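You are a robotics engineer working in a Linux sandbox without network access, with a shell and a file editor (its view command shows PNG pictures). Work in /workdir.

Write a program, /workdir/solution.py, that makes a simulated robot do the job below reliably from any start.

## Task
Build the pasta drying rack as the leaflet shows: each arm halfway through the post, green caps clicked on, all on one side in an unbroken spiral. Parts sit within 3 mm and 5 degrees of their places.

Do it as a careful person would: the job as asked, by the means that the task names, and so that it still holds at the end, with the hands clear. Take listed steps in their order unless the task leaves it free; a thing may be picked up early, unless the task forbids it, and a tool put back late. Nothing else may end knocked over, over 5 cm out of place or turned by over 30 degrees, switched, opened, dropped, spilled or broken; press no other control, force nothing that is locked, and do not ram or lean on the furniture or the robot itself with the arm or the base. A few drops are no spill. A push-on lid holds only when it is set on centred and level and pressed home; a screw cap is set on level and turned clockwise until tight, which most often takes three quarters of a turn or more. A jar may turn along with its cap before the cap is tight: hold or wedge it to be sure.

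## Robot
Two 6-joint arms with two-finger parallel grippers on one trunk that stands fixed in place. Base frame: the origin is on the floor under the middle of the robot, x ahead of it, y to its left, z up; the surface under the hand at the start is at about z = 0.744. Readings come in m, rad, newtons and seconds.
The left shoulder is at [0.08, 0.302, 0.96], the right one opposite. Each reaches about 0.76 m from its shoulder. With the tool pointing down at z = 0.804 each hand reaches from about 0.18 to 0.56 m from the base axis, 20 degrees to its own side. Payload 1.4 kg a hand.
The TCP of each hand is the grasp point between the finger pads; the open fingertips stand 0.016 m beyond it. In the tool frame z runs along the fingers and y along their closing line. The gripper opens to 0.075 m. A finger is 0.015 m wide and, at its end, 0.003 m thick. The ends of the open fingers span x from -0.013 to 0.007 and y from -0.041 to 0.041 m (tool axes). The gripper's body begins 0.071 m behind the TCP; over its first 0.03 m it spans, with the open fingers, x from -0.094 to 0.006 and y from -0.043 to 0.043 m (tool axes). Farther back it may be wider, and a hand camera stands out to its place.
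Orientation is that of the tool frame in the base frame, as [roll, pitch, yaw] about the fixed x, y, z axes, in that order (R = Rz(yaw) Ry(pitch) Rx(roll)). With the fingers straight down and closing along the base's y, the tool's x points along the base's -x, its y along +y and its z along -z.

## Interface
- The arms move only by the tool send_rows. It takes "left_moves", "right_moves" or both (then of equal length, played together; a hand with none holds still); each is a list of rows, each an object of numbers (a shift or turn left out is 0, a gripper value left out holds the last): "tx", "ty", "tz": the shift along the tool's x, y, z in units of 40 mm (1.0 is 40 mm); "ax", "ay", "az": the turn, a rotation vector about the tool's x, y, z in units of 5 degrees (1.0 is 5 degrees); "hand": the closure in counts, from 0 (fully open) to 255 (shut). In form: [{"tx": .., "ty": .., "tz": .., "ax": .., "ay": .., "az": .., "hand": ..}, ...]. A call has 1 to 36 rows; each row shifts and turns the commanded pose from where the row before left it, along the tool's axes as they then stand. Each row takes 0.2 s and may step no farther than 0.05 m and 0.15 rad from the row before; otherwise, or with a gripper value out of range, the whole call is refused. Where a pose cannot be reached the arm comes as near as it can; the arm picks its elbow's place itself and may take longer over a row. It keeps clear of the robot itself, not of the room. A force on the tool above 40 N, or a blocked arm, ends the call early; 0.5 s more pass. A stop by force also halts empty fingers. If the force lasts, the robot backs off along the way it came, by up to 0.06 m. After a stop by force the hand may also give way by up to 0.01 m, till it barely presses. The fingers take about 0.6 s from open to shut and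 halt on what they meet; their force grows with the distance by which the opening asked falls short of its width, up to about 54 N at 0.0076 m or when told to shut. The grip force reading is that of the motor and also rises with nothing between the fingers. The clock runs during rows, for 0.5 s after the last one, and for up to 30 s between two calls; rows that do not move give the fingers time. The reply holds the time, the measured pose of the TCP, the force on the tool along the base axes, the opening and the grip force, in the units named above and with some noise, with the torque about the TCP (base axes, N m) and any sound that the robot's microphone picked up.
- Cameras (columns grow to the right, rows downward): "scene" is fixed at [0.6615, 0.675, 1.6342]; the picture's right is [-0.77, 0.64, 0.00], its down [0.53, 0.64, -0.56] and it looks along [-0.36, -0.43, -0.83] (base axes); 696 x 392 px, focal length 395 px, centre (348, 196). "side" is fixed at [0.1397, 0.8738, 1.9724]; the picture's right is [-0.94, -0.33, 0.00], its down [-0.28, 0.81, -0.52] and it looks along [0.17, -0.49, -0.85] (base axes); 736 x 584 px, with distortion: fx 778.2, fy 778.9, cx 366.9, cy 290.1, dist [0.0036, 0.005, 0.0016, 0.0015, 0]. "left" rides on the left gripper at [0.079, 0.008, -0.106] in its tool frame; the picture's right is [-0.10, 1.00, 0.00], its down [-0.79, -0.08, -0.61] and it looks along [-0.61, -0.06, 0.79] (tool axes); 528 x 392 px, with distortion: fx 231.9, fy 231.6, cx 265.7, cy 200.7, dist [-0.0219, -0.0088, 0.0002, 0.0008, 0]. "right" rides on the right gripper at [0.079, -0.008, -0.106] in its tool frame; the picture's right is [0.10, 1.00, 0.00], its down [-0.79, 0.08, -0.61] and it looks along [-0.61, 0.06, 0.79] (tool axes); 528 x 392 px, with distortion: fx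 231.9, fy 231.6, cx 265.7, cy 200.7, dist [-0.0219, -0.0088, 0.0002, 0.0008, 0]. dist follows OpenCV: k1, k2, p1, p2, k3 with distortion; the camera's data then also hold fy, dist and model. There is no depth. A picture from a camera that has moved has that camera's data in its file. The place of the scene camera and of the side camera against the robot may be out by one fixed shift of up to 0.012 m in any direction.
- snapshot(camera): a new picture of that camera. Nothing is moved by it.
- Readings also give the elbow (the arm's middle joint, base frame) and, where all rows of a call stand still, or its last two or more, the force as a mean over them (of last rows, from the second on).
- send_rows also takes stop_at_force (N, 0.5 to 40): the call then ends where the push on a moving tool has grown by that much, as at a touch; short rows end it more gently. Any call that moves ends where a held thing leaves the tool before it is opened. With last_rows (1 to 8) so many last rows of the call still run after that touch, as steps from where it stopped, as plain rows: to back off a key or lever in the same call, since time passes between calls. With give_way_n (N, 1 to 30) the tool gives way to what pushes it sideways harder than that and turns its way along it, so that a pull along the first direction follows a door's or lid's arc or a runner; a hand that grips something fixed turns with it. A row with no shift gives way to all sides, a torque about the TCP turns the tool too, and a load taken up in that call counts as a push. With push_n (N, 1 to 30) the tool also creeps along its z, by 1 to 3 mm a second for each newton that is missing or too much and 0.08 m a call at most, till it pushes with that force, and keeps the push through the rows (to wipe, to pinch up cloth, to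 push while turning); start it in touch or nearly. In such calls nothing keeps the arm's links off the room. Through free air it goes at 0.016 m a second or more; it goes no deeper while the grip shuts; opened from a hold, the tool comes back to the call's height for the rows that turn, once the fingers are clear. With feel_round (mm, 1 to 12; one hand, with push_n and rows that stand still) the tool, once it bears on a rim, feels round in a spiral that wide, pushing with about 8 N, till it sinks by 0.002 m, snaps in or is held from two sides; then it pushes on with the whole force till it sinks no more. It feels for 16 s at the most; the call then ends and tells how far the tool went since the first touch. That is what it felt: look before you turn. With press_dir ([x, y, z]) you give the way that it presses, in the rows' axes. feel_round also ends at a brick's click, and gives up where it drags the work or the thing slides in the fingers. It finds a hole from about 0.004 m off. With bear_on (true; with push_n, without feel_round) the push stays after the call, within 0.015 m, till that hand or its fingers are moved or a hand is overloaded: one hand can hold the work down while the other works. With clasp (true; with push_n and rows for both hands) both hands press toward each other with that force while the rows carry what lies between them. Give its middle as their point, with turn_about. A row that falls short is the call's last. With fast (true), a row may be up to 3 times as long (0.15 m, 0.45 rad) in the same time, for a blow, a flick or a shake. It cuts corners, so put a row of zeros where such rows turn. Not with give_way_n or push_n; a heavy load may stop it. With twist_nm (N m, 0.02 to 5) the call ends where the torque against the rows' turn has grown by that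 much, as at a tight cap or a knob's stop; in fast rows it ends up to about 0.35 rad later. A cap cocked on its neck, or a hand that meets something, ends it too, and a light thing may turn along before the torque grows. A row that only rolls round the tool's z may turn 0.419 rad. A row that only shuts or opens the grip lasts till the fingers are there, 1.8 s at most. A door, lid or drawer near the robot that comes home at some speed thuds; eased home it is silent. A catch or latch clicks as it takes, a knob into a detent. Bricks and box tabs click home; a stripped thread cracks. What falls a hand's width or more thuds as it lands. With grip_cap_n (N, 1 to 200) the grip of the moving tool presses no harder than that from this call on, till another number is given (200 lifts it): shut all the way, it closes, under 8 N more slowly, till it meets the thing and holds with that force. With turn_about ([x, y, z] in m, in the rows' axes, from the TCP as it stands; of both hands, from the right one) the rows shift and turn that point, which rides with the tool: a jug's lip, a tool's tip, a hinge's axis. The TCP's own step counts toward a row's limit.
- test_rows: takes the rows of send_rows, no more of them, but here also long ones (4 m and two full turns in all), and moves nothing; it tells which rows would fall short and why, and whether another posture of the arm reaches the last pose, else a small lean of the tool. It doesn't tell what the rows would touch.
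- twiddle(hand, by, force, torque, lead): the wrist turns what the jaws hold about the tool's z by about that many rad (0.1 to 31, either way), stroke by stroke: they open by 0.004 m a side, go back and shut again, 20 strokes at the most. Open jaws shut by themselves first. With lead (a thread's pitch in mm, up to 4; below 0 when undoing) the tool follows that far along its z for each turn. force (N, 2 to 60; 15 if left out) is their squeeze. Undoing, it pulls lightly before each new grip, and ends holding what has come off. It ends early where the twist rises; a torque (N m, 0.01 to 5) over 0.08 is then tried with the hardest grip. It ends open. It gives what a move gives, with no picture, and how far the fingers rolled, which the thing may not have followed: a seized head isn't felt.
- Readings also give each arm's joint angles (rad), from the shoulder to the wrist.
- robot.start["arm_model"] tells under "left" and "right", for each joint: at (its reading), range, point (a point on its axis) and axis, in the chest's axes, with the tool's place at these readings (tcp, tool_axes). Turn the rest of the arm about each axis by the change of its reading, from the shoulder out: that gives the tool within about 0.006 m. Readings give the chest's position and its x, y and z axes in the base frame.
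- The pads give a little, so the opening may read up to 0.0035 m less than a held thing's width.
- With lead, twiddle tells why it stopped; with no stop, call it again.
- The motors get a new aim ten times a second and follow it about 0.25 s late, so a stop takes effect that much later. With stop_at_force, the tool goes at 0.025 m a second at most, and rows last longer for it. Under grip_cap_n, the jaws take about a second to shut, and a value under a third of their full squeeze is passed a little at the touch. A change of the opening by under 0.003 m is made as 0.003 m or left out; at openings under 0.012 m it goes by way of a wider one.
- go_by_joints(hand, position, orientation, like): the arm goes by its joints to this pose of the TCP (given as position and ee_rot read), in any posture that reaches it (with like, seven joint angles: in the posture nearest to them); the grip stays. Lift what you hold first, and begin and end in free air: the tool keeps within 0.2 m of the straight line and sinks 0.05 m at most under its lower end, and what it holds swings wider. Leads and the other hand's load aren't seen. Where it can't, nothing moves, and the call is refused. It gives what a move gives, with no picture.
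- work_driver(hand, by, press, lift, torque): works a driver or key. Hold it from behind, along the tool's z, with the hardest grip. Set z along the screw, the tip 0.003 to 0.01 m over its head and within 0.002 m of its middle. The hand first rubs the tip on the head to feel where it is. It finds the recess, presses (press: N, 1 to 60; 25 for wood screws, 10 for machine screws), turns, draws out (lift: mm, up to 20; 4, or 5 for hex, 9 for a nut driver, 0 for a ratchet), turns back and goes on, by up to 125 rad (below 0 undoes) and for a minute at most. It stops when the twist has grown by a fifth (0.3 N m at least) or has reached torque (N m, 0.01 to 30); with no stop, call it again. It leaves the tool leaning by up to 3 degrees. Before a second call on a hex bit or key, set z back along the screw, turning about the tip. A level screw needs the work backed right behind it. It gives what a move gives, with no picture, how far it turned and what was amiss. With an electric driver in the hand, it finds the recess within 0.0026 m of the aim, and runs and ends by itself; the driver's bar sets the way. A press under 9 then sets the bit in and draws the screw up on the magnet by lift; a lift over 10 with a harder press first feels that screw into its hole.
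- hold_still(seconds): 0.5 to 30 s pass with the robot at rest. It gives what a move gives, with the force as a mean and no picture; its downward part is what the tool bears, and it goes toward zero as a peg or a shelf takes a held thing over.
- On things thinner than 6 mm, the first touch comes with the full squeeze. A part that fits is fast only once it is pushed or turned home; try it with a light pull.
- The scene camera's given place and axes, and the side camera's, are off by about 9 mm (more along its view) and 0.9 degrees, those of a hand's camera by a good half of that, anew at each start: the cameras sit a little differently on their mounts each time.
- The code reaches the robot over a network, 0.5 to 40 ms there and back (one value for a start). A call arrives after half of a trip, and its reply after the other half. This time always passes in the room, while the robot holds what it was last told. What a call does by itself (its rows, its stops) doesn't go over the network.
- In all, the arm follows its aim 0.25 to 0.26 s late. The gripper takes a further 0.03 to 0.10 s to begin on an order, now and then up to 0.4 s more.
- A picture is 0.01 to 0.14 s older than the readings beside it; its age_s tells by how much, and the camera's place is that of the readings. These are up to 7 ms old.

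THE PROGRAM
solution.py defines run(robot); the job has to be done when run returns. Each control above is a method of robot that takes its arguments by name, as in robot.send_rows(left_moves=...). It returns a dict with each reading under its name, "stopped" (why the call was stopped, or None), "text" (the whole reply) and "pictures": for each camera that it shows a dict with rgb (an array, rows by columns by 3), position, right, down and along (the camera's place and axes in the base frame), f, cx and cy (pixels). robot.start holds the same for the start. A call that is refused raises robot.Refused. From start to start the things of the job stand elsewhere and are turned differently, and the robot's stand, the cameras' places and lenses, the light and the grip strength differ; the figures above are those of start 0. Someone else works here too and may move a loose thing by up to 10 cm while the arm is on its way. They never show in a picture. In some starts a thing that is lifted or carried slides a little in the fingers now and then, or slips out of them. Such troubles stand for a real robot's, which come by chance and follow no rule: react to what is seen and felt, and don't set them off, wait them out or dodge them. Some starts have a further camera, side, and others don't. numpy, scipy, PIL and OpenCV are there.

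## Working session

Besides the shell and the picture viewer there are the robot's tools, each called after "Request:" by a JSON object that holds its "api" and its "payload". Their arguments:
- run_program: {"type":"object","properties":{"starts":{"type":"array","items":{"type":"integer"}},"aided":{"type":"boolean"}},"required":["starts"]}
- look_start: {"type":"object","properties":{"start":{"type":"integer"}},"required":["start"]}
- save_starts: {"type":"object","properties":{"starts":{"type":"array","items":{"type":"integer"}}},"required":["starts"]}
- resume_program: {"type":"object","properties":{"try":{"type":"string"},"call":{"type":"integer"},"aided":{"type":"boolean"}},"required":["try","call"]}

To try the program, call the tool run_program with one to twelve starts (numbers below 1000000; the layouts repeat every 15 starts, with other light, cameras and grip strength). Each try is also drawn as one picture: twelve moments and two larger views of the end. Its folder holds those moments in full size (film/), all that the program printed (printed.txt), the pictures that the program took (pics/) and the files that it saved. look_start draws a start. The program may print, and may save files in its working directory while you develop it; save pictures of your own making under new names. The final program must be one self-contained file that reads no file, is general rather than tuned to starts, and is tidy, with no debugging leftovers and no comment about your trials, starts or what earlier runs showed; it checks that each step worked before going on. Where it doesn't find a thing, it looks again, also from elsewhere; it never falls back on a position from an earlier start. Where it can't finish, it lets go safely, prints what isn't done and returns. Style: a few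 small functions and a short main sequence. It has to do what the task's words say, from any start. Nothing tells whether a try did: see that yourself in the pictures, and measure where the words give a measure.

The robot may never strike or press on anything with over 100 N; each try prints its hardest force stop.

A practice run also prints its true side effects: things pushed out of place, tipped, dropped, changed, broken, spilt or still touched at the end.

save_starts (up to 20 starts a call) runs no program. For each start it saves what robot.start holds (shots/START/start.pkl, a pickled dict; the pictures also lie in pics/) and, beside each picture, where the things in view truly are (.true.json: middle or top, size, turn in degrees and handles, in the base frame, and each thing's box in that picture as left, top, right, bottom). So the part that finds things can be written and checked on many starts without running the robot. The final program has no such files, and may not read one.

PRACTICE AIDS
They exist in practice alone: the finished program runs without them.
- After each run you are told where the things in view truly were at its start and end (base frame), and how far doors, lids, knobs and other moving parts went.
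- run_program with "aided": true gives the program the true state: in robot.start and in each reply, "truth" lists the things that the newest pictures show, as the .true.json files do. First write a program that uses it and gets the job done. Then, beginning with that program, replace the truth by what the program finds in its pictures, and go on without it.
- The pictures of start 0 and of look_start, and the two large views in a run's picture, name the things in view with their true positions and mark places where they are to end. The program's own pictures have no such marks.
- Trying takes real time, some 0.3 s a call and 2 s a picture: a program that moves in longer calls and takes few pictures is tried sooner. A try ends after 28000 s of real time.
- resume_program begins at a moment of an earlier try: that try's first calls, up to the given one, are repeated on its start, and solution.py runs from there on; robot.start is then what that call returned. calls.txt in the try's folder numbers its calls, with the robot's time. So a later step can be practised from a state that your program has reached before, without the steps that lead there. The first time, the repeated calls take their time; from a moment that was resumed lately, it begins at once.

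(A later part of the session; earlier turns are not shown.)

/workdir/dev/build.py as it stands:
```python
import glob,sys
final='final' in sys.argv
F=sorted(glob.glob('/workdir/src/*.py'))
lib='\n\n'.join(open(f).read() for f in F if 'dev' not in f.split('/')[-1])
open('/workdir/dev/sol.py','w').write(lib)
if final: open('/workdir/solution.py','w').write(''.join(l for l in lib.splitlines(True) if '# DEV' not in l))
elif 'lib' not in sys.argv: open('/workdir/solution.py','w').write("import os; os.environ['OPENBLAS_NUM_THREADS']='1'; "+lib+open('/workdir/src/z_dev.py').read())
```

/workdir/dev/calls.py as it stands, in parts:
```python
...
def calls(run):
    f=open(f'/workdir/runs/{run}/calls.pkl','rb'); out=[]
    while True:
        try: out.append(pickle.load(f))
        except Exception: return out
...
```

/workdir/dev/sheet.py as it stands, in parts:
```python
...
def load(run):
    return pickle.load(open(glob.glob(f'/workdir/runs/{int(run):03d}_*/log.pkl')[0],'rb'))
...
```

Request:
{"api": "run_program", "payload": {"starts": [135000,136501,138002,139503,141004,142505,144006,145507,147009,148511,150013,151528]}}

```text
start 135000: the program ran to its end; ended at 1604 s after 1173 calls; force stops 0; side effects: none; picture: runs/055_start135000/film.png
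truly, at the start (base frame, m): drying rack base middle [0.411, 0.176, 0.765], turned -17.0 degrees; drying rack post middle [0.414, 0.342, 0.78], turned -95.0 degrees; drying rack arm middle [0.377, -0.06, 0.767], turned -76.0 degrees; drying rack arm middle [0.388, -0.104, 0.767], turned -76.0 degrees; drying rack arm middle [0.398, -0.147, 0.767], turned -76.0 degrees; drying rack arm middle [0.409, -0.192, 0.767], turned -76.0 degrees; drying rack arm middle [0.419, -0.235, 0.767], turned -76.0 degrees; drying rack arm middle [0.43, -0.278, 0.767], turned -76.0 degrees; arm end cap middle [0.418, 0.414, 0.758], turned -100.0 degrees; arm end cap middle [0.322, 0.543, 0.758], turned -92.0 degrees; arm end cap middle [0.532, 0.529, 0.758], turned 78.0 degrees; arm end cap middle [0.436, 0.46, 0.758], turned -40.0 degrees; arm end cap middle [0.492, 0.413, 0.758], turned -110.0 degrees; arm end cap middle [0.568, 0.252, 0.758], turned 35.0 degrees; dowel rest middle [0.407, -0.168, 0.757], turned -76.0 degrees; post rest middle [0.424, 0.341, 0.763], turned -95.0 degrees
truly, at the end (base frame, m): drying rack base middle [0.441, 0.126, 0.765], turned -111.0 degrees; drying rack post middle [0.441, 0.126, 0.903], turned 160.0 degrees; drying rack arm middle [0.437, 0.126, 0.904], turned -93.0 degrees; drying rack arm middle [0.438, 0.124, 0.928], turned -63.0 degrees; drying rack arm middle [0.438, 0.121, 0.952], turned -35.0 degrees; drying rack arm middle [0.443, 0.122, 1.0], turned 23.0 degrees; drying rack arm middle [0.444, 0.123, 1.024], turned 55.0 degrees; drying rack arm middle [0.441, 0.122, 0.976], turned -4.0 degrees; arm end cap middle [0.57, 0.119, 0.904], turned -93.0 degrees; arm end cap middle [0.335, 0.198, 1.024], turned 55.0 degrees; arm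 end cap middle [0.557, 0.185, 0.928], turned -63.0 degrees; arm end cap middle [0.39, 0.244, 1.0], turned 23.0 degrees; arm end cap middle [0.515, 0.23, 0.952], turned -35.0 degrees; arm end cap middle [0.449, 0.255, 0.976], turned 176.0 degrees; brass grinder nut middle [0.388, -0.425, 0.755], turned -95.0 degrees; white burr ring middle [0.3, -0.513, 0.756], turned -95.0 degrees
Setback at mount cap 3: cap 4 did not show where expected.
The rack is built.

start 136501: the program ran to its end; ended at 1432 s after 1094 calls; force stops 0; side effects: none; picture: runs/055_start136501/film.png
truly, at the start (base frame, m): drying rack base middle [0.481, -0.048, 0.748], turned -155.0 degrees; drying rack post middle [0.406, 0.14, 0.763], turned -87.0 degrees; drying rack arm middle [0.535, -0.258, 0.75], turned -105.0 degrees; drying rack arm middle [0.524, -0.302, 0.75], turned -105.0 degrees; drying rack arm middle [0.513, -0.345, 0.75], turned -105.0 degrees; drying rack arm middle [0.501, -0.389, 0.75], turned -105.0 degrees; drying rack arm middle [0.49, -0.432, 0.75], turned -105.0 degrees; drying rack arm middle [0.479, -0.475, 0.75], turned -105.0 degrees; arm end cap middle [0.403, 0.265, 0.741], turned -6.0 degrees; arm end cap middle [0.552, 0.29, 0.741], turned -41.0 degrees; arm end cap middle [0.624, 0.331, 0.741], turned -95.0 degrees; arm end cap middle [0.278, 0.054, 0.741], turned -65.0 degrees; arm end cap middle [0.486, 0.299, 0.741], turned 74.0 degrees; arm end cap middle [0.593, 0.21, 0.741], turned -97.0 degrees; dowel rest middle [0.511, -0.368, 0.74], turned -105.0 degrees; brass grinder nut middle [0.498, -0.64, 0.739], turned -85.0 degrees
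truly, at the end (base frame, m): drying rack base middle [0.484, -0.051, 0.748], turned 156.0 degrees; drying rack post middle [0.484, -0.051, 0.887], turned 158.0 degrees; drying rack arm middle [0.479, -0.05, 0.888], turned -95.0 degrees; drying rack arm middle [0.48, -0.053, 0.912], turned -69.0 degrees; drying rack arm middle [0.482, -0.054, 0.936], turned -39.0 degrees; drying rack arm middle [0.483, -0.054, 0.96], turned -9.0 degrees; drying rack arm middle [0.486, -0.054, 0.984], turned 23.0 degrees; drying rack arm middle [0.486, -0.053, 1.008], turned 51.0 degrees; arm end cap middle [0.566, 0.05, 0.936], turned -39.0 degrees; arm end cap middle [0.433, 0.068, 0.984], turned 23.0 degrees; arm end cap middle [0.612, -0.062, 0.888], turned -95.0 degrees; arm end cap middle [0.503, 0.078, 0.96], turned -9.0 degrees; arm end cap middle [0.604, -0.004, 0.912], turned 111.0 degrees; arm end cap middle [0.383, 0.031, 1.008], turned -130.0 degrees; dowel rest middle [0.511, -0.369, 0.74], turned -104.0 degrees; post rest middle [0.415, 0.141, 0.747], turned -87.0 degrees
The rack is built.

start 138002: the program ran to its end; ended at 1700 s after 1321 calls; force stops 0; side effects: none; picture: runs/055_start138002/film.png
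truly, at the start (base frame, m): drying rack base middle [0.566, 0.045, 0.766], turned 1.0 degrees; drying rack post middle [0.525, 0.253, 0.781], turned -86.0 degrees; drying rack arm middle [0.602, -0.121, 0.768], turned -81.0 degrees; drying rack arm middle [0.609, -0.166, 0.768], turned -81.0 degrees; drying rack arm middle [0.616, -0.209, 0.768], turned -81.0 degrees; drying rack arm middle [0.624, -0.254, 0.768], turned -81.0 degrees; drying rack arm middle [0.631, -0.298, 0.768], turned -81.0 degrees; drying rack arm middle [0.638, -0.342, 0.768], turned -81.0 degrees; arm end cap middle [0.458, 0.428, 0.759], turned -79.0 degrees; arm end cap middle [0.626, 0.328, 0.759], turned -48.0 degrees; arm end cap middle [0.426, 0.088, 0.759], turned -4.0 degrees; arm end cap middle [0.562, 0.329, 0.759], turned -153.0 degrees; arm end cap middle [0.597, 0.189, 0.759], turned 119.0 degrees; arm end cap middle [0.447, 0.181, 0.759], turned 39.0 degrees; post rest middle [0.535, 0.253, 0.765], turned -86.0 degrees; white burr ring middle [0.5, -0.636, 0.757], turned -86.0 degrees
truly, at the end (base frame, m): drying rack base middle [0.512, 0.027, 0.766], turned -113.0 degrees; drying rack post middle [0.511, 0.028, 0.905], turned 157.0 degrees; drying rack arm middle [0.508, 0.028, 0.906], turned -99.0 degrees; drying rack arm middle [0.508, 0.027, 0.93], turned -69.0 degrees; drying rack arm middle [0.509, 0.025, 0.954], turned -40.0 degrees; drying rack arm middle [0.511, 0.022, 0.978], turned -7.0 degrees; drying rack arm middle [0.513, 0.023, 1.002], turned 24.0 degrees; drying rack arm middle [0.513, 0.026, 1.026], turned 52.0 degrees; arm end cap middle [0.594, 0.127, 0.954], turned -40.0 degrees; arm end cap middle [0.528, 0.154, 0.978], turned -7.0 degrees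; arm end cap middle [0.64, 0.008, 0.906], turned -99.0 degrees; arm end cap middle [0.633, 0.073, 0.93], turned 110.0 degrees; arm end cap middle [0.407, 0.107, 1.026], turned -128.0 degrees; arm end cap middle [0.458, 0.145, 1.002], turned 24.0 degrees; post rest middle [0.534, 0.254, 0.765], turned -86.0 degrees
Setback at mount arm 5: arm 5 slipped out of the right hand.
The rack is built.

start 139503: the program ran to its end; ended at 1444 s after 1082 calls; force stops 0; side effects: none; picture: runs/055_start139503/film.png
truly, at the start (base frame, m): drying rack base middle [0.588, 0.039, 0.759], turned -67.0 degrees; drying rack post middle [0.503, 0.268, 0.774], turned -104.0 degrees; drying rack arm middle [0.515, -0.176, 0.761], turned -94.0 degrees; drying rack arm middle [0.512, -0.221, 0.761], turned -94.0 degrees; drying rack arm middle [0.509, -0.265, 0.761], turned -94.0 degrees; drying rack arm middle [0.505, -0.311, 0.761], turned -94.0 degrees; drying rack arm middle [0.502, -0.355, 0.761], turned -94.0 degrees; drying rack arm middle [0.498, -0.4, 0.761], turned -94.0 degrees; arm end cap middle [0.601, 0.349, 0.752], turned -89.0 degrees; arm end cap middle [0.661, 0.364, 0.752], turned 138.0 degrees; arm end cap middle [0.409, 0.204, 0.752], turned 86.0 degrees; arm end cap middle [0.477, 0.447, 0.752], turned 28.0 degrees; arm end cap middle [0.547, 0.402, 0.752], turned -179.0 degrees; arm end cap middle [0.816, 0.335, 0.752], turned 152.0 degrees; white burr ring middle [0.39, -0.635, 0.75], turned -96.0 degrees; brass grinder nut middle [0.479, -0.548, 0.749], turned -96.0 degrees
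truly, at the end (base frame, m): drying rack base middle [0.52, 0.019, 0.759], turned -112.0 degrees; drying rack post middle [0.52, 0.019, 0.897], turned 159.0 degrees; drying rack arm middle [0.516, 0.019, 0.898], turned -96.0 degrees; drying rack arm middle [0.516, 0.018, 0.922], turned -68.0 degrees; drying rack arm middle [0.516, 0.015, 0.946], turned -38.0 degrees; drying rack arm middle [0.519, 0.015, 0.97], turned -7.0 degrees; drying rack arm middle [0.522, 0.014, 0.994], turned 25.0 degrees; drying rack arm middle [0.523, 0.015, 1.018], turned 54.0 degrees; arm end cap middle [0.64, 0.068, 0.922], turned -68.0 degrees; arm end cap middle [0.466, 0.135, 0.994], turned -155.0 degrees; arm end cap middle [0.535, 0.147, 0.97], turned 173.0 degrees; arm end cap middle [0.416, 0.094, 1.018], turned 54.0 degrees; arm end cap middle [0.648, 0.004, 0.898], turned 84.0 degrees; arm end cap middle [0.598, 0.12, 0.946], turned 142.0 degrees; dowel rest middle [0.511, -0.288, 0.751], turned -94.0 degrees; brass grinder nut middle [0.479, -0.548, 0.749], turned -96.0 degrees
The rack is built.

start 141004: the program ran to its end; ended at 1714 s after 1279 calls; force stops 0; side effects: none; picture: runs/055_start141004/film.png
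truly, at the start (base frame, m): drying rack base middle [0.555, 0.081, 0.763], turned 93.0 degrees; drying rack post middle [0.501, 0.245, 0.778], turned -89.0 degrees; drying rack arm middle [0.481, -0.083, 0.765], turned -86.0 degrees; drying rack arm middle [0.484, -0.128, 0.765], turned -86.0 degrees; drying rack arm middle [0.488, -0.172, 0.765], turned -86.0 degrees; drying rack arm middle [0.491, -0.218, 0.765], turned -86.0 degrees; drying rack arm middle [0.494, -0.262, 0.765], turned -86.0 degrees; drying rack arm middle [0.498, -0.307, 0.765], turned -86.0 degrees; arm end cap middle [0.706, 0.315, 0.756], turned -142.0 degrees; arm end cap middle [0.767, 0.36, 0.756], turned -159.0 degrees; arm end cap middle [0.389, 0.1, 0.756], turned -164.0 degrees; arm end cap middle [0.341, 0.069, 0.756], turned -68.0 degrees; arm end cap middle [0.558, 0.363, 0.756], turned -96.0 degrees; arm end cap middle [0.387, 0.38, 0.756], turned 2.0 degrees; brass grinder nut middle [0.461, -0.537, 0.754], turned -92.0 degrees; white burr ring middle [0.377, -0.629, 0.754], turned -92.0 degrees
truly, at the end (base frame, m): drying rack base middle [0.505, 0.071, 0.763], turned -20.0 degrees; drying rack post middle [0.505, 0.071, 0.902], turned 161.0 degrees; drying rack arm middle [0.502, 0.071, 0.903], turned -93.0 degrees; drying rack arm middle [0.502, 0.069, 0.927], turned -65.0 degrees; drying rack arm middle [0.504, 0.068, 0.951], turned -34.0 degrees; drying rack arm middle [0.505, 0.067, 0.975], turned -4.0 degrees; drying rack arm middle [0.507, 0.067, 0.999], turned 24.0 degrees; drying rack arm middle [0.508, 0.068, 1.023], turned 56.0 degrees; arm end cap middle [0.623, 0.126, 0.927], turned 115.0 degrees; arm end cap middle [0.635, 0.065, 0.903], turned 87.0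 degrees; arm end cap middle [0.398, 0.143, 1.023], turned 56.0 degrees; arm end cap middle [0.513, 0.2, 0.975], turned -4.0 degrees; arm end cap middle [0.452, 0.189, 0.999], turned 24.0 degrees; arm end cap middle [0.579, 0.178, 0.951], turned -34.0 degrees; brass grinder nut middle [0.461, -0.537, 0.754], turned -92.0 degrees; white burr ring middle [0.377, -0.629, 0.754], turned -92.0 degrees
The rack is built.

start 142505: the program ran to its end; ended at 1786 s after 1351 calls; force stops 0; side effects: none; picture: runs/055_start142505/film.png
truly, at the start (base frame, m): drying rack base middle [0.515, 0.052, 0.75], turned 15.0 degrees; drying rack post middle [0.4, 0.277, 0.765], turned -93.0 degrees; drying rack arm middle [0.502, -0.189, 0.752], turned -96.0 degrees; drying rack arm middle [0.498, -0.234, 0.752], turned -96.0 degrees; drying rack arm middle [0.493, -0.278, 0.752], turned -96.0 degrees; drying rack arm middle [0.489, -0.323, 0.752], turned -96.0 degrees; drying rack arm middle [0.485, -0.367, 0.752], turned -96.0 degrees; drying rack arm middle [0.48, -0.412, 0.752], turned -96.0 degrees; arm end cap middle [0.532, 0.399, 0.743], turned 80.0 degrees; arm end cap middle [0.676, 0.334, 0.743], turned -147.0 degrees; arm end cap middle [0.636, 0.433, 0.743], turned -166.0 degrees; arm end cap middle [0.718, 0.259, 0.743], turned 112.0 degrees; arm end cap middle [0.466, 0.481, 0.743], turned -112.0 degrees; arm end cap middle [0.405, 0.393, 0.743], turned 169.0 degrees; post rest middle [0.409, 0.276, 0.749], turned -93.0 degrees; dowel rest middle [0.495, -0.301, 0.742], turned -96.0 degrees
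truly, at the end (base frame, m): drying rack base middle [0.509, 0.049, 0.75], turned -111.0 degrees; drying rack post middle [0.509, 0.049, 0.889], turned 160.0 degrees; drying rack arm middle [0.505, 0.05, 0.889], turned -97.0 degrees; drying rack arm middle [0.507, 0.048, 0.913], turned -67.0 degrees; drying rack arm middle [0.507, 0.047, 0.937], turned -37.0 degrees; drying rack arm middle [0.509, 0.045, 0.961], turned -7.0 degrees; drying rack arm middle [0.511, 0.044, 0.985], turned 26.0 degrees; drying rack arm middle [0.513, 0.046, 1.009], turned 55.0 degrees; arm end cap middle [0.629, 0.101, 0.913], turned 113.0 degrees; arm end cap middle [0.637, 0.035, 0.889], turned 83.0 degrees; arm end cap middle [0.452, 0.164, 0.985], turned -154.0 degrees; arm end cap middle [0.404, 0.121, 1.009], turned -125.0 degrees; arm end cap middle [0.587, 0.153, 0.937], turned 143.0 degrees; arm end cap middle [0.524, 0.178, 0.961], turned 173.0 degrees; post rest middle [0.409, 0.275, 0.749], turned -94.0 degrees; dowel rest middle [0.494, -0.308, 0.742], turned -95.0 degrees
Setback at mount arm 5: something keeps the right fingers from arm 5.
Setback at mount arm 5: something keeps the right fingers from arm 5.
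Setback at mount arm 5: something keeps the right fingers from arm 5.
Setback at mount arm 5: something keeps the right fingers from arm 5.
Setback at mount arm 5: something keeps the right fingers from arm 5.
Setback at mount arm 5: something keeps the right fingers from arm 5.
The rack is built.

start 144006: the program ran to its end; ended at 1722 s after 1280 calls; force stops 0; side effects: none; picture: runs/055_start144006/film.png
truly, at the start (base frame, m): drying rack base middle [0.569, 0.041, 0.768], turned -172.0 degrees; drying rack post middle [0.527, 0.201, 0.783], turned -84.0 degrees; drying rack arm middle [0.537, -0.21, 0.77], turned -71.0 degrees; drying rack arm middle [0.552, -0.253, 0.77], turned -71.0 degrees; drying rack arm middle [0.566, -0.295, 0.77], turned -71.0 degrees; drying rack arm middle [0.581, -0.338, 0.77], turned -71.0 degrees; drying rack arm middle [0.596, -0.38, 0.77], turned -71.0 degrees; drying rack arm middle [0.611, -0.422, 0.77], turned -71.0 degrees; arm end cap middle [0.703, 0.083, 0.761], turned -176.0 degrees; arm end cap middle [0.402, 0.394, 0.761], turned 150.0 degrees; arm end cap middle [0.702, 0.266, 0.761], turned -11.0 degrees; arm end cap middle [0.559, 0.271, 0.761], turned 57.0 degrees; arm end cap middle [0.411, -0.055, 0.761], turned -134.0 degrees; arm end cap middle [0.499, 0.39, 0.761], turned -15.0 degrees; post rest middle [0.537, 0.202, 0.766], turned -84.0 degrees; white burr ring middle [0.521, -0.689, 0.759], turned -86.0 degrees
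truly, at the end (base frame, m): drying rack base middle [0.525, 0.025, 0.768], turned 67.0 degrees; drying rack post middle [0.524, 0.026, 0.906], turned 157.0 degrees; drying rack arm middle [0.52, 0.026, 0.907], turned -98.0 degrees; drying rack arm middle [0.522, 0.025, 0.931], turned -70.0 degrees; drying rack arm middle [0.522, 0.023, 0.955], turned -40.0 degrees; drying rack arm middle [0.524, 0.023, 0.979], turned -9.0 degrees; drying rack arm middle [0.526, 0.022, 1.003], turned 24.0 degrees; drying rack arm middle [0.527, 0.024, 1.027], turned 54.0 degrees; arm end cap middle [0.472, 0.143, 1.003], turned 24.0 degrees; arm end cap middle [0.545, 0.155, 0.979], turned 171.0 degrees; arm end cap middle [0.419, 0.102, 1.027], turned 54.0 degrees; arm end cap middle [0.647, 0.071, 0.931], turned 110.0 degrees; arm end cap middle [0.652, 0.007, 0.907], turned -98.0 degrees; arm end cap middle [0.607, 0.126, 0.955], turned -40.0 degrees; post rest middle [0.537, 0.201, 0.766], turned -84.0 degrees; dowel rest middle [0.578, -0.313, 0.76], turned -71.0 degrees
Setback at gather caps: cap 3 did not show where expected.
Setback at mount arm 1: the right arm has no room where it is to go.
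The rack is built.

start 145507: the program ran to its end; ended at 1596 s after 1213 calls; force stops 0; side effects: none; picture: runs/055_start145507/film.png
truly, at the start (base frame, m): drying rack base middle [0.601, -0.087, 0.762], turned 82.0 degrees; drying rack post middle [0.531, 0.155, 0.777], turned -88.0 degrees; drying rack arm middle [0.532, -0.264, 0.764], turned -88.0 degrees; drying rack arm middle [0.534, -0.309, 0.764], turned -88.0 degrees; drying rack arm middle [0.536, -0.353, 0.764], turned -88.0 degrees; drying rack arm middle [0.537, -0.399, 0.764], turned -88.0 degrees; drying rack arm middle [0.539, -0.443, 0.764], turned -88.0 degrees; drying rack arm middle [0.541, -0.488, 0.764], turned -88.0 degrees; arm end cap middle [0.611, 0.084, 0.755], turned -45.0 degrees; arm end cap middle [0.696, 0.256, 0.755], turned -148.0 degrees; arm end cap middle [0.613, 0.389, 0.755], turned 151.0 degrees; arm end cap middle [0.544, 0.243, 0.755], turned -66.0 degrees; arm end cap middle [0.426, 0.378, 0.755], turned 28.0 degrees; arm end cap middle [0.425, 0.26, 0.755], turned 36.0 degrees; brass grinder nut middle [0.493, -0.631, 0.752], turned -92.0 degrees; white burr ring middle [0.409, -0.722, 0.753], turned -92.0 degrees
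truly, at the end (base frame, m): drying rack base middle [0.498, -0.034, 0.762], turned -22.0 degrees; drying rack post middle [0.498, -0.034, 0.9], turned 159.0 degrees; drying rack arm middle [0.495, -0.033, 0.901], turned -97.0 degrees; drying rack arm middle [0.495, -0.035, 0.925], turned -68.0 degrees; drying rack arm middle [0.496, -0.036, 0.949], turned -37.0 degrees; drying rack arm middle [0.498, -0.038, 0.973], turned -5.0 degrees; drying rack arm middle [0.5, -0.037, 0.997], turned 25.0 degrees; drying rack arm middle [0.501, -0.035, 1.021], turned 56.0 degrees; arm end cap middle [0.443, 0.084, 0.997], turned 25.0 degrees; arm end cap middle [0.618, 0.016, 0.925], turned 112.0 degrees; arm end cap middle [0.627, -0.049, 0.901], turned 83.0 degrees; arm end cap middle [0.39, 0.038, 1.021], turned 56.0 degrees; arm end cap middle [0.577, 0.069, 0.949], turned -37.0 degrees; arm end cap middle [0.51, 0.094, 0.973], turned 175.0 degrees; dowel rest middle [0.541, -0.377, 0.754], turned -87.0 degrees
The rack is built.

start 147009: the program ran to its end; ended at 1496 s after 1122 calls; force stops 0; side effects: none; picture: runs/055_start147009/film.png
truly, at the start (base frame, m): drying rack base middle [0.577, -0.007, 0.75], turned 99.0 degrees; drying rack post middle [0.448, 0.198, 0.765], turned -83.0 degrees; drying rack arm middle [0.572, -0.227, 0.752], turned -94.0 degrees; drying rack arm middle [0.569, -0.272, 0.752], turned -94.0 degrees; drying rack arm middle [0.565, -0.316, 0.752], turned -94.0 degrees; drying rack arm middle [0.562, -0.361, 0.752], turned -94.0 degrees; drying rack arm middle [0.558, -0.405, 0.752], turned -94.0 degrees; drying rack arm middle [0.555, -0.45, 0.752], turned -94.0 degrees; arm end cap middle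 [0.443, 0.303, 0.743], turned 27.0 degrees; arm end cap middle [0.477, 0.12, 0.743], turned -157.0 degrees; arm end cap middle [0.509, 0.327, 0.743], turned -165.0 degrees; arm end cap middle [0.409, 0.122, 0.743], turned 173.0 degrees; arm end cap middle [0.526, 0.123, 0.743], turned 166.0 degrees; arm end cap middle [0.438, 0.393, 0.743], turned 170.0 degrees; post rest middle [0.458, 0.198, 0.749], turned -83.0 degrees; white burr ring middle [0.477, -0.686, 0.741], turned -84.0 degrees
truly, at the end (base frame, m): drying rack base middle [0.532, 0.006, 0.75], turned -21.0 degrees; drying rack post middle [0.532, 0.006, 0.889], turned 160.0 degrees; drying rack arm middle [0.527, 0.007, 0.89], turned -94.0 degrees; drying rack arm middle [0.529, 0.005, 0.914], turned -66.0 degrees; drying rack arm middle [0.53, 0.003, 0.938], turned -37.0 degrees; drying rack arm middle [0.532, 0.002, 0.962], turned -5.0 degrees; drying rack arm middle [0.534, 0.002, 0.986], turned 26.0 degrees; drying rack arm middle [0.535, 0.004, 1.01], turned 53.0 degrees; arm end cap middle [0.659, -0.002, 0.89], turned -94.0 degrees; arm end cap middle [0.65, 0.06, 0.914], turned -66.0 degrees; arm end cap middle [0.609, 0.11, 0.938], turned 143.0 degrees; arm end cap middle [0.428, 0.083, 1.01], turned -127.0 degrees; arm end cap middle [0.476, 0.122, 0.986], turned -154.0 degrees; arm end cap middle [0.544, 0.135, 0.962], turned 175.0 degrees; post rest middle [0.458, 0.198, 0.749], turned -83.0 degrees; dowel rest middle [0.568, -0.339, 0.742], turned -94.0 degrees
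The rack is built.

start 148511: the program ran to its end; ended at 1612 s after 1236 calls; force stops 0; side effects: none; picture: runs/055_start148511/film.png
truly, at the start (base frame, m): drying rack base middle [0.552, -0.078, 0.757], turned -95.0 degrees; drying rack post middle [0.451, 0.127, 0.772], turned -104.0 degrees; drying rack arm middle [0.429, -0.296, 0.759], turned -89.0 degrees; drying rack arm middle [0.43, -0.341, 0.759], turned -89.0 degrees; drying rack arm middle [0.43, -0.385, 0.759], turned -89.0 degrees; drying rack arm middle [0.431, -0.431, 0.759], turned -89.0 degrees; drying rack arm middle [0.431, -0.475, 0.759], turned -89.0 degrees; drying rack arm middle [0.432, -0.52, 0.759], turned -89.0 degrees; arm end cap middle [0.359, -0.01, 0.75], turned -82.0 degrees; arm end cap middle [0.398, 0.05, 0.75], turned -100.0 degrees; arm end cap middle [0.512, 0.242, 0.75], turned -162.0 degrees; arm end cap middle [0.464, 0.241, 0.75], turned 61.0 degrees; arm end cap middle [0.712, 0.256, 0.75], turned -57.0 degrees; arm end cap middle [0.672, 0.132, 0.75], turned 11.0 degrees; dowel rest middle [0.434, -0.408, 0.749], turned -89.0 degrees; post rest middle [0.461, 0.125, 0.755], turned -104.0 degrees
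truly, at the end (base frame, m): drying rack base middle [0.496, -0.065, 0.757], turned 158.0 degrees; drying rack post middle [0.496, -0.065, 0.895], turned 158.0 degrees; drying rack arm middle [0.491, -0.064, 0.896], turned -96.0 degrees; drying rack arm middle [0.492, -0.066, 0.92], turned -67.0 degrees; drying rack arm middle [0.494, -0.067, 0.944], turned -38.0 degrees; drying rack arm middle [0.499, -0.067, 1.016], turned 52.0 degrees; drying rack arm middle [0.496, -0.07, 0.968], turned -7.0 degrees; drying rack arm middle [0.497, -0.069, 0.992], turned 25.0 degrees; arm end cap middle [0.615, -0.015, 0.92], turned -67.0 degrees; arm end cap middle [0.576, 0.037, 0.944], turned -38.0 degrees; arm end cap middle [0.511, 0.062, 0.968], turned -7.0 degrees; arm end cap middle [0.442, 0.052, 0.992], turned -155.0 degrees; arm end cap middle [0.624, -0.078, 0.896], turned -96.0 degrees; arm end cap middle [0.395, 0.015, 1.016], turned 52.0 degrees; dowel rest middle [0.434, -0.408, 0.749], turned -89.0 degrees; post rest middle [0.461, 0.126, 0.755], turned -104.0 degrees
The rack is built.

start 150013: the program ran to its end; ended at 2122 s after 1499 calls; force stops 0; side effects: none; picture: runs/055_start150013/film.png
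truly, at the start (base frame, m): drying rack base middle [0.472, 0.044, 0.762], turned 9.0 degrees; drying rack post middle [0.597, 0.185, 0.777], turned -129.0 degrees; drying rack arm middle [0.337, -0.116, 0.764], turned -119.0 degrees; drying rack arm middle [0.315, -0.155, 0.764], turned -119.0 degrees; drying rack arm middle [0.294, -0.194, 0.764], turned -119.0 degrees; drying rack arm middle [0.272, -0.234, 0.764], turned -119.0 degrees; drying rack arm middle [0.25, -0.272, 0.764], turned -119.0 degrees; drying rack arm middle [0.228, -0.312, 0.764], turned -119.0 degrees; arm end cap middle [0.613, 0.311, 0.755], turned -144.0 degrees; arm end cap middle [0.761, 0.175, 0.755], turned -129.0 degrees; arm end cap middle [0.761, 0.104, 0.755], turned -31.0 degrees; arm end cap middle [0.646, 0.272, 0.755], turned -68.0 degrees; arm end cap middle [0.633, -0.042, 0.755], turned -137.0 degrees; arm end cap middle [0.628, 0.456, 0.755], turned 176.0 degrees; dowel rest middle [0.286, -0.216, 0.754], turned -119.0 degrees; drying rack leaflet middle [0.728, -0.156, 0.877], turned -134.0 degrees
truly, at the end (base frame, m): drying rack base middle [0.478, 0.041, 0.762], turned -20.0 degrees; drying rack post middle [0.478, 0.041, 0.901], turned 161.0 degrees; drying rack arm middle [0.476, 0.04, 0.926], turned -65.0 degrees; drying rack arm middle [0.475, 0.042, 0.902], turned -94.0 degrees; drying rack arm middle [0.475, 0.037, 0.95], turned -36.0 degrees; drying rack arm middle [0.477, 0.038, 0.974], turned -4.0 degrees; drying rack arm middle [0.479, 0.037, 0.998], turned 26.0 degrees; drying rack arm middle [0.482, 0.039, 1.022], turned -122.0 degrees; arm end cap middle [0.608, 0.033, 0.902], turned 86.0 degrees; arm end cap middle [0.369, 0.108, 1.022],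 turned 58.0 degrees; arm end cap middle [0.421, 0.157, 0.998], turned 26.0 degrees; arm end cap middle [0.597, 0.096, 0.926], turned -65.0 degrees; arm end cap middle [0.553, 0.145, 0.95], turned -36.0 degrees; arm end cap middle [0.486, 0.171, 0.974], turned 176.0 degrees; pale grinder body middle [0.148, -0.525, 0.789], turned -131.0 degrees; dowel rest middle [0.285, -0.218, 0.754], turned -119.0 degrees
The rack is built.

start 151528: the program ran to its end; ended at 1425 s after 1103 calls; force stops 0; side effects: none; picture: runs/055_start151528/film.png
truly, at the start (base frame, m): drying rack base middle [0.463, 0.225, 0.768], turned 54.0 degrees; drying rack post middle [0.452, 0.413, 0.783], turned -84.0 degrees; drying rack arm middle [0.48, 0.017, 0.77], turned -74.0 degrees; drying rack arm middle [0.492, -0.027, 0.77], turned -74.0 degrees; drying rack arm middle [0.504, -0.069, 0.77], turned -74.0 degrees; drying rack arm middle [0.517, -0.113, 0.77], turned -74.0 degrees; drying rack arm middle [0.529, -0.156, 0.77], turned -74.0 degrees; drying rack arm middle [0.542, -0.199, 0.77], turned -74.0 degrees; arm end cap middle [0.373, 0.513, 0.761], turned -99.0 degrees; arm end cap middle [0.574, 0.522, 0.761], turned -84.0 degrees; arm end cap middle [0.625, 0.472, 0.761], turned 14.0 degrees; arm end cap middle [0.424, 0.51, 0.761], turned -23.0 degrees; arm end cap middle [0.637, 0.278, 0.761], turned -92.0 degrees; arm end cap middle [0.282, 0.627, 0.761], turned -139.0 degrees; white burr ring middle [0.439, -0.455, 0.759], turned -86.0 degrees; grinder foot middle [0.424, -0.541, 0.761], turned -86.0 degrees
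truly, at the end (base frame, m): drying rack base middle [0.451, 0.191, 0.768], turned -20.0 degrees; drying rack post middle [0.451, 0.191, 0.906], turned 160.0 degrees; drying rack arm middle [0.447, 0.191, 0.907], turned -94.0 degrees; drying rack arm middle [0.448, 0.19, 0.931], turned -64.0 degrees; drying rack arm middle [0.449, 0.188, 0.955], turned -34.0 degrees; drying rack arm middle [0.45, 0.187, 0.979], turned -5.0 degrees; drying rack arm middle [0.453, 0.187, 1.003], turned 24.0 degrees; drying rack arm middle [0.453, 0.189, 1.027], turned 57.0 degrees; arm end cap middle [0.342, 0.262, 1.027], turned -123.0 degrees; arm end cap middle [0.4, 0.309, 1.003], turned 24.0 degrees; arm end cap middle [0.58, 0.183, 0.907], turned -94.0 degrees; arm end cap middle [0.461, 0.319, 0.979], turned -5.0 degrees; arm end cap middle [0.568, 0.248, 0.931], turned -64.0 degrees; arm end cap middle [0.524, 0.298, 0.955], turned 146.0 degrees; white burr ring middle [0.439, -0.455, 0.759], turned -86.0 degrees; post rest middle [0.461, 0.414, 0.766], turned -84.0 degrees
The rack is built.
```

```bash
cd /workdir; cat dev/last.py | head -30; cat dev/callof.py | head; ls runs/055_start142505; ls runs/055_start142505/pics | wc -l; head -5 runs/055_start142505/calls.txt; sed -n 1,110p src/i_handling.py; grep -n "def settle" -A32 src/g_rig.py
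```

```text
"""last.py "[(run,call,count),..]" cols scale: the last pictures before a call"""
import sys,glob,cv2,numpy as np,os
cols=int(sys.argv[2]); sc=float(sys.argv[3]); ims=[]
for run,b,c in eval(sys.argv[1]):
    num=lambda f:int(os.path.basename(f).split('_')[0])
    for f in [f for f in sorted(glob.glob(f'/workdir/runs/{run}/pics/*.png'),key=num) if num(f)<=b][-c:]:
        im=cv2.resize(cv2.imread(f),(int(528*sc),int(392*sc)),interpolation=cv2.INTER_AREA); cv2.putText(im,run[9:]+' '+os.path.basename(f)[:-4],(3,14),0,.5,(0,255,255),1); ims.append(im)
    while len(ims)%cols: ims.append(ims[0]*0)
cv2.imwrite('/workdir/tmp/a.png',np.vstack([np.hstack(ims[i:i+cols]) for i in range(0,len(ims),cols)]))
import sys,glob,os
run=sys.argv[1]; L=[l.split() for l in open(f'/workdir/runs/{run}/calls.txt')]
snaps=[l for l in L if l[3]=='snapshot']; P=sorted((int(os.path.basename(f).split('_')[0]),os.path.basename(f)) for f in glob.glob(f'/workdir/runs/{run}/pics/*.png') if not os.path.basename(f).startswith('000'))
print(run,len(snaps),len(P),[(p[1],s[0],s[1]) for p,s in zip(P,snaps) if int(sys.argv[2])<=p[0]<=int(sys.argv[3])])
calls.txt
film
film.png
pics
printed.txt
solution.py
652
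1 0.9 s go_by_joints
2 2.9 s send_rows
3 3.7 s go_by_joints
4 6.3 s send_rows
5 7.3 s hold_still
# ---------------------------------------------------------------- taking and letting go

OPENING, POST_OPENING = 0.044, 0.068
OTHER = {LEFT: RIGHT, RIGHT: LEFT}


def opening(name):
    return POST_OPENING if name == "post" else OPENING


def best_of(options, merit, what, enough=0.02):
    """The option with the most merit beyond its cost; options come as (cost, option)."""
    best, best_value = None, -np.inf
    for cost, option in sorted(options, key=lambda pair: pair[0]):
        if enough - cost <= best_value:
            break
        value = min(merit(option), enough)
        if value > 0.003 and value - cost > best_value:
            best, best_value = option, value - cost
            note = round(value / MM), round(cost / MM)  # DEV
    if best is None:
        raise NoWay("no way to " + what)
    LOG('  best', what, note)  # DEV
    return best


def best_roll(space, poses, what, wished=lambda roll: ROOMY):
    """The roll of a round thing, in degrees, that makes the tool poses which depend on it easiest."""
    def merit(roll):
        now = space.merit(*poses(roll))
        return now > 0 and min(now, max(wished(roll), 0.006))

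    rolls = [(-0.004 * leeway(space.limb.angles(poses(roll)[0])), roll) for roll in range(0, 360, 10)]
    return best_of(rolls, merit, what)


def rod_grasp(along, pitch, roll, pinch=PINCH / 2):
    """A tool pose, in a rod's frame, that pinches it so far along it, leaning toward its far end."""
    return pose(along * MM * Z, roll * DEG * Z) @ pose(turn=pitch * DEG * Y) @ pose(-pinch)


def from_the_top(T):
    """The roll, in degrees, with which a grasp comes down on a rod that has this pose."""
    return heading(-T[2, :2]) / DEG


def holding(world, hand, name, grasp):
    """The world as it would be with this thing in the hand."""
    world = world.copy()
    world.put(name, hand, inv(grasp))
    return world


def tool_for(world, hand, name, wanted):
    """The tool pose that gives the thing in the hand the wanted pose."""
    return wanted @ inv(world[name]) @ world[hand]


def later_space(rig, hand, world, width=OPENING):
    """The room for the open hand, leaving aside its load and the other arm, which will make way."""
    return rig.space(hand, world=world, width=width, without=[*world.parts(hand), *world.bodies(OTHER[hand] + " foot")])


def picking_merit(space, T):
    return space.merit(raised(T, 0.008), backed(T), raised(T))


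def take_hold(rig, hand, name, grasp):
    """Shuts the fingers on a thing, looking on the way whether it is still in its place."""
    world, planned = rig.world, rig.world[name] @ grasp
    rig.grip(hand, opening(name))
    for moved in (2, 1):
        rig.travel(hand, backed(world[name] @ grasp))
        rig.check(hand, [name], moved, if_in_view=True)
        if norm(offset(planned, world[name] @ grasp)[:3]) > 0.02:
            rig.doubtful.add(name)
            raise Setback(name + " has moved")
        if norm(offset(world[hand], backed(world[name] @ grasp))[:3]) < 0.012:
            break
    rig.glide(hand, backed(world[name] @ grasp, 0.025), speed=0.05)
    rig.check(hand, [name], 0.5, if_in_view=True)
    rig.glide(hand, world[name] @ grasp, speed=0.05)
    if rig.settle(hand, world[name] @ grasp, world[name] @ grasp, (2, 1, 1.5)) > 5.5:
        rig.doubtful.add(name)
        raise Setback(f"something keeps the {hand} fingers from {name}")
    if not EMPTY < rig.grip(hand, 0) < (2 * (POST_RADIUS if name == "post" else CAP_RADIUS) + 2) * MM:
        raise Setback(f"the {hand} fingers did not get hold of {name}")


def centre_in_fingers(world, hand, name):
    """Takes in that the pads hold a round thing squarely and midway between them."""
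    world.attach(name, hand)
    world.loosen(name, spread((0.7, 2, 0.7), (2, 1, 2)), about=world[hand] @ pose(PINCH))
    held = inv(world[hand]) @ world[name]
    axis = held[:3, 2]
    pinched = held[:3, 3] + axis * ((PINCH - held[:3, 3]) @ axis)
    squared = pose(pinched * [1, 0, 1], np.cross(axis, unit(axis * [1, 0, 1]))) @ pose(-pinched)
    world.constrain(name, hand, world[hand] @ squared @ held, spread((99, 0.3, 99), (0.3, 99, 99)),
                    world[hand] @ pose(pinched, np.arctan2(axis[0], axis[2]) * Y))


def pick(rig, hand, name, grasp):
    """Takes a thing off the table or its rest."""
    park(rig, OTHER[hand])
    take_hold(rig, hand, name, grasp)
    rig.world.frames[name].seat, rig.taken_from[name] = None, rig.world[name]
    centre_in_fingers(rig.world, hand, name)
    withdraw(rig, hand, raised(rig.world[hand]))


156:    def settle(self, hand, T, place, tolerance):
157-        """Nudges the tool toward T until its miss at a place, in mm along that place's axes, is small; gives it."""
158-        for attempt in range(10):
159-            miss = offset(place, self.world[hand] @ inv(T) @ place)[:3] / MM
160-            LOG('   settle', hand, miss)  # DEV
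161-            if norm(miss / tolerance) < 1 + attempt / 8:
162-                break
163-            self.glide(hand, T)
164-        return norm(miss)
165-
166-    def grip(self, hand, width):
167-        """Opens or shuts the fingers; gives the opening that they come to."""
168-        closure = {"hand": float(np.clip(255 * (1 - width / 0.075), 0, 255))}
169-        self.limbs[hand].shut = width == 0
170-        self.send({hand: [closure, closure]})
171-        return self.limbs[hand].width
172-
173-    def picture(self, camera):
174-        """A new picture; as it is older than its readings, the arms first have to come to rest."""
175-        if not self.at_rest:
176-            self.take_in(self.robot.hold_still(seconds=0.5), at_rest=True)
177-        picture = Picture(camera, self.robot.snapshot(camera=camera)["pictures"][camera], self.casts[camera])
178-        if camera in HANDS:
179-            self.limbs[camera].sight(picture)
180-        return picture
181-
182-    def check(self, camera, names, moved=1.0, if_in_view=False):
183-        """Fits all parts to a new picture. The named ones, which may have moved by so many mm, must show."""
184-        world, picture = self.world, self.picture(camera)
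185-        if if_in_view:
186-            names = [name for name in names if len(Outline(world, picture, [name]).pixels) >= 10]
187-        world.unsettle(names, moved)
188-        shares = fit(world, picture, world.parts())
```

View /workdir/runs/055_start142505/film.png

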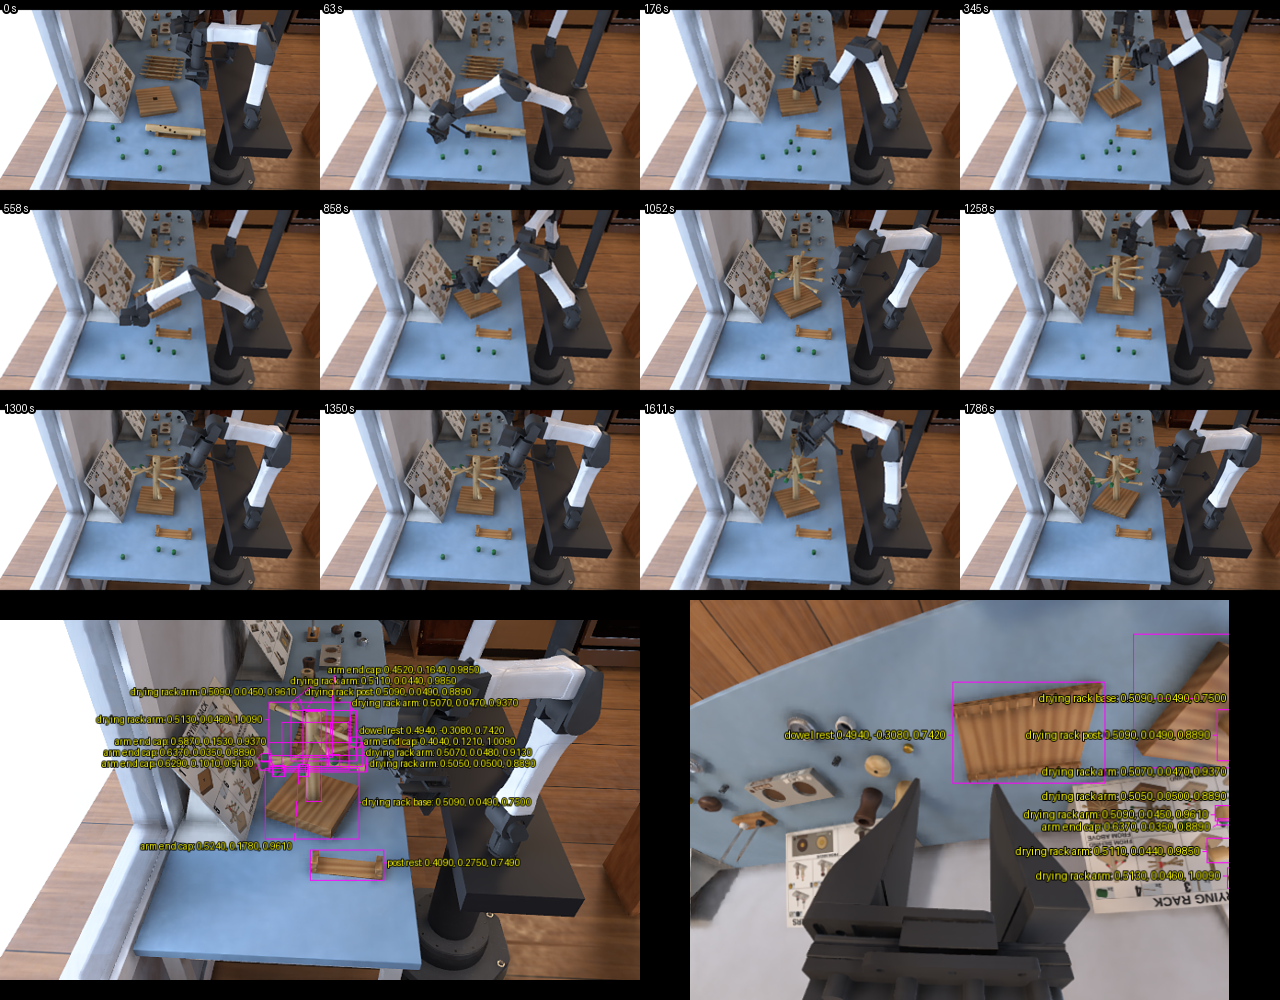

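```bash
cd /workdir && python3 - <<'E'
import glob,os,cv2,numpy as np,json
run='055_start142505'
L=[l.split() for l in open(f'runs/{run}/calls.txt')]
P=sorted(glob.glob(f'runs/{run}/pics/*.png'),key=lambda f:int(os.path.basename(f).split('_')[0])); P=[p for p in P if not os.path.basename(p).startswith('000')]
snaps=[l for l in L if l[3]=='snapshot']; print(len(P),len(snaps))
pic={int(s[0]):p for s,p in zip(snaps,P)}
n=0; out=[]
for l in L:
    if l[3]=='send_rows': n+=1
    else:
        if n>=10: print(l,n); out.append(int(l[0])-n)
        n=0
ims=[]
for c in out:
    if not 1000<float(L[c][1])<1400: continue
    for k in [k for k in pic if k<=c][-1:]:
        im=cv2.imread(pic[k]); im=cv2.resize(im,(528,392)); cv2.putText(im,f'{k} t{L[k-1][1]} '+os.path.basename(pic[k]),(3,14),0,.5,(0,255,255)); ims.append(im)
        j=json.load(open(pic[k][:-3]+'json')); print(k,j.get('position'),j.get('along'))
while len(ims)%3: ims.append(ims[0]*0)
cv2.imwrite('tmp/a.png',np.vstack([np.hstack(ims[i:i+3]) for i in range(0,len(ims),3)]))
E
```

```text
322 322
['401', '518.8', 's', 'hold_still'] 10
['795', '1047.7', 's', 'go_by_joints'] 13
['825', '1083.2', 's', 'go_by_joints'] 13
['854', '1118.0', 's', 'go_by_joints'] 13
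['895', '1167.6', 's', 'go_by_joints'] 13
['971', '1274.2', 's', 'go_by_joints'] 13
['1012', '1327.0', 's', 'go_by_joints'] 13
781 [0.3474, -0.3283, 0.8662] [0.5765, -0.4686, -0.6694]
811 [0.3467, -0.3309, 0.8651] [0.5744, -0.4628, -0.6752]
840 [0.3456, -0.3333, 0.8643] [0.5728, -0.4595, -0.6787]
881 [0.3213, -0.3636, 0.8631] [0.7215, -0.2779, -0.6342]
957 [0.3221, -0.3661, 0.8649] [0.7206, -0.28, -0.6342]
998 [0.3239, -0.3659, 0.8633] [0.7228, -0.2785, -0.6323]
```

View /workdir/tmp/a.png

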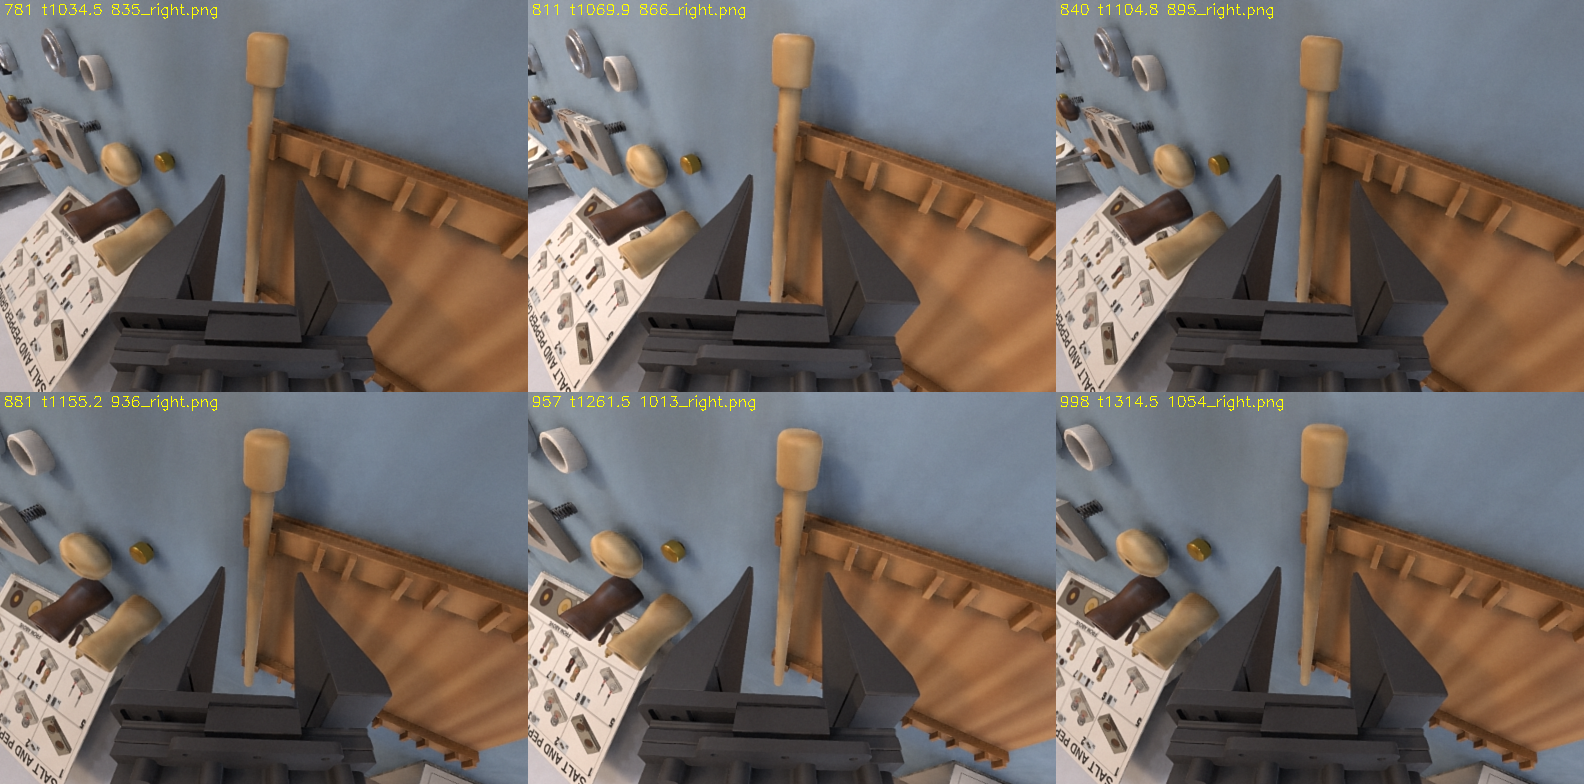

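```bash
cd /workdir && echo "LAST=2" > dev/cfg.py; python3 dev/build.py; grep -n "REST" src/b_shapes.py; grep -n "^ARM_REST" -B2 -A8 src/b_shapes.py
```

```text
117:POST_REST, ARM_REST = cradle(90, 27, 33), cradle(95, 126, 20)
```

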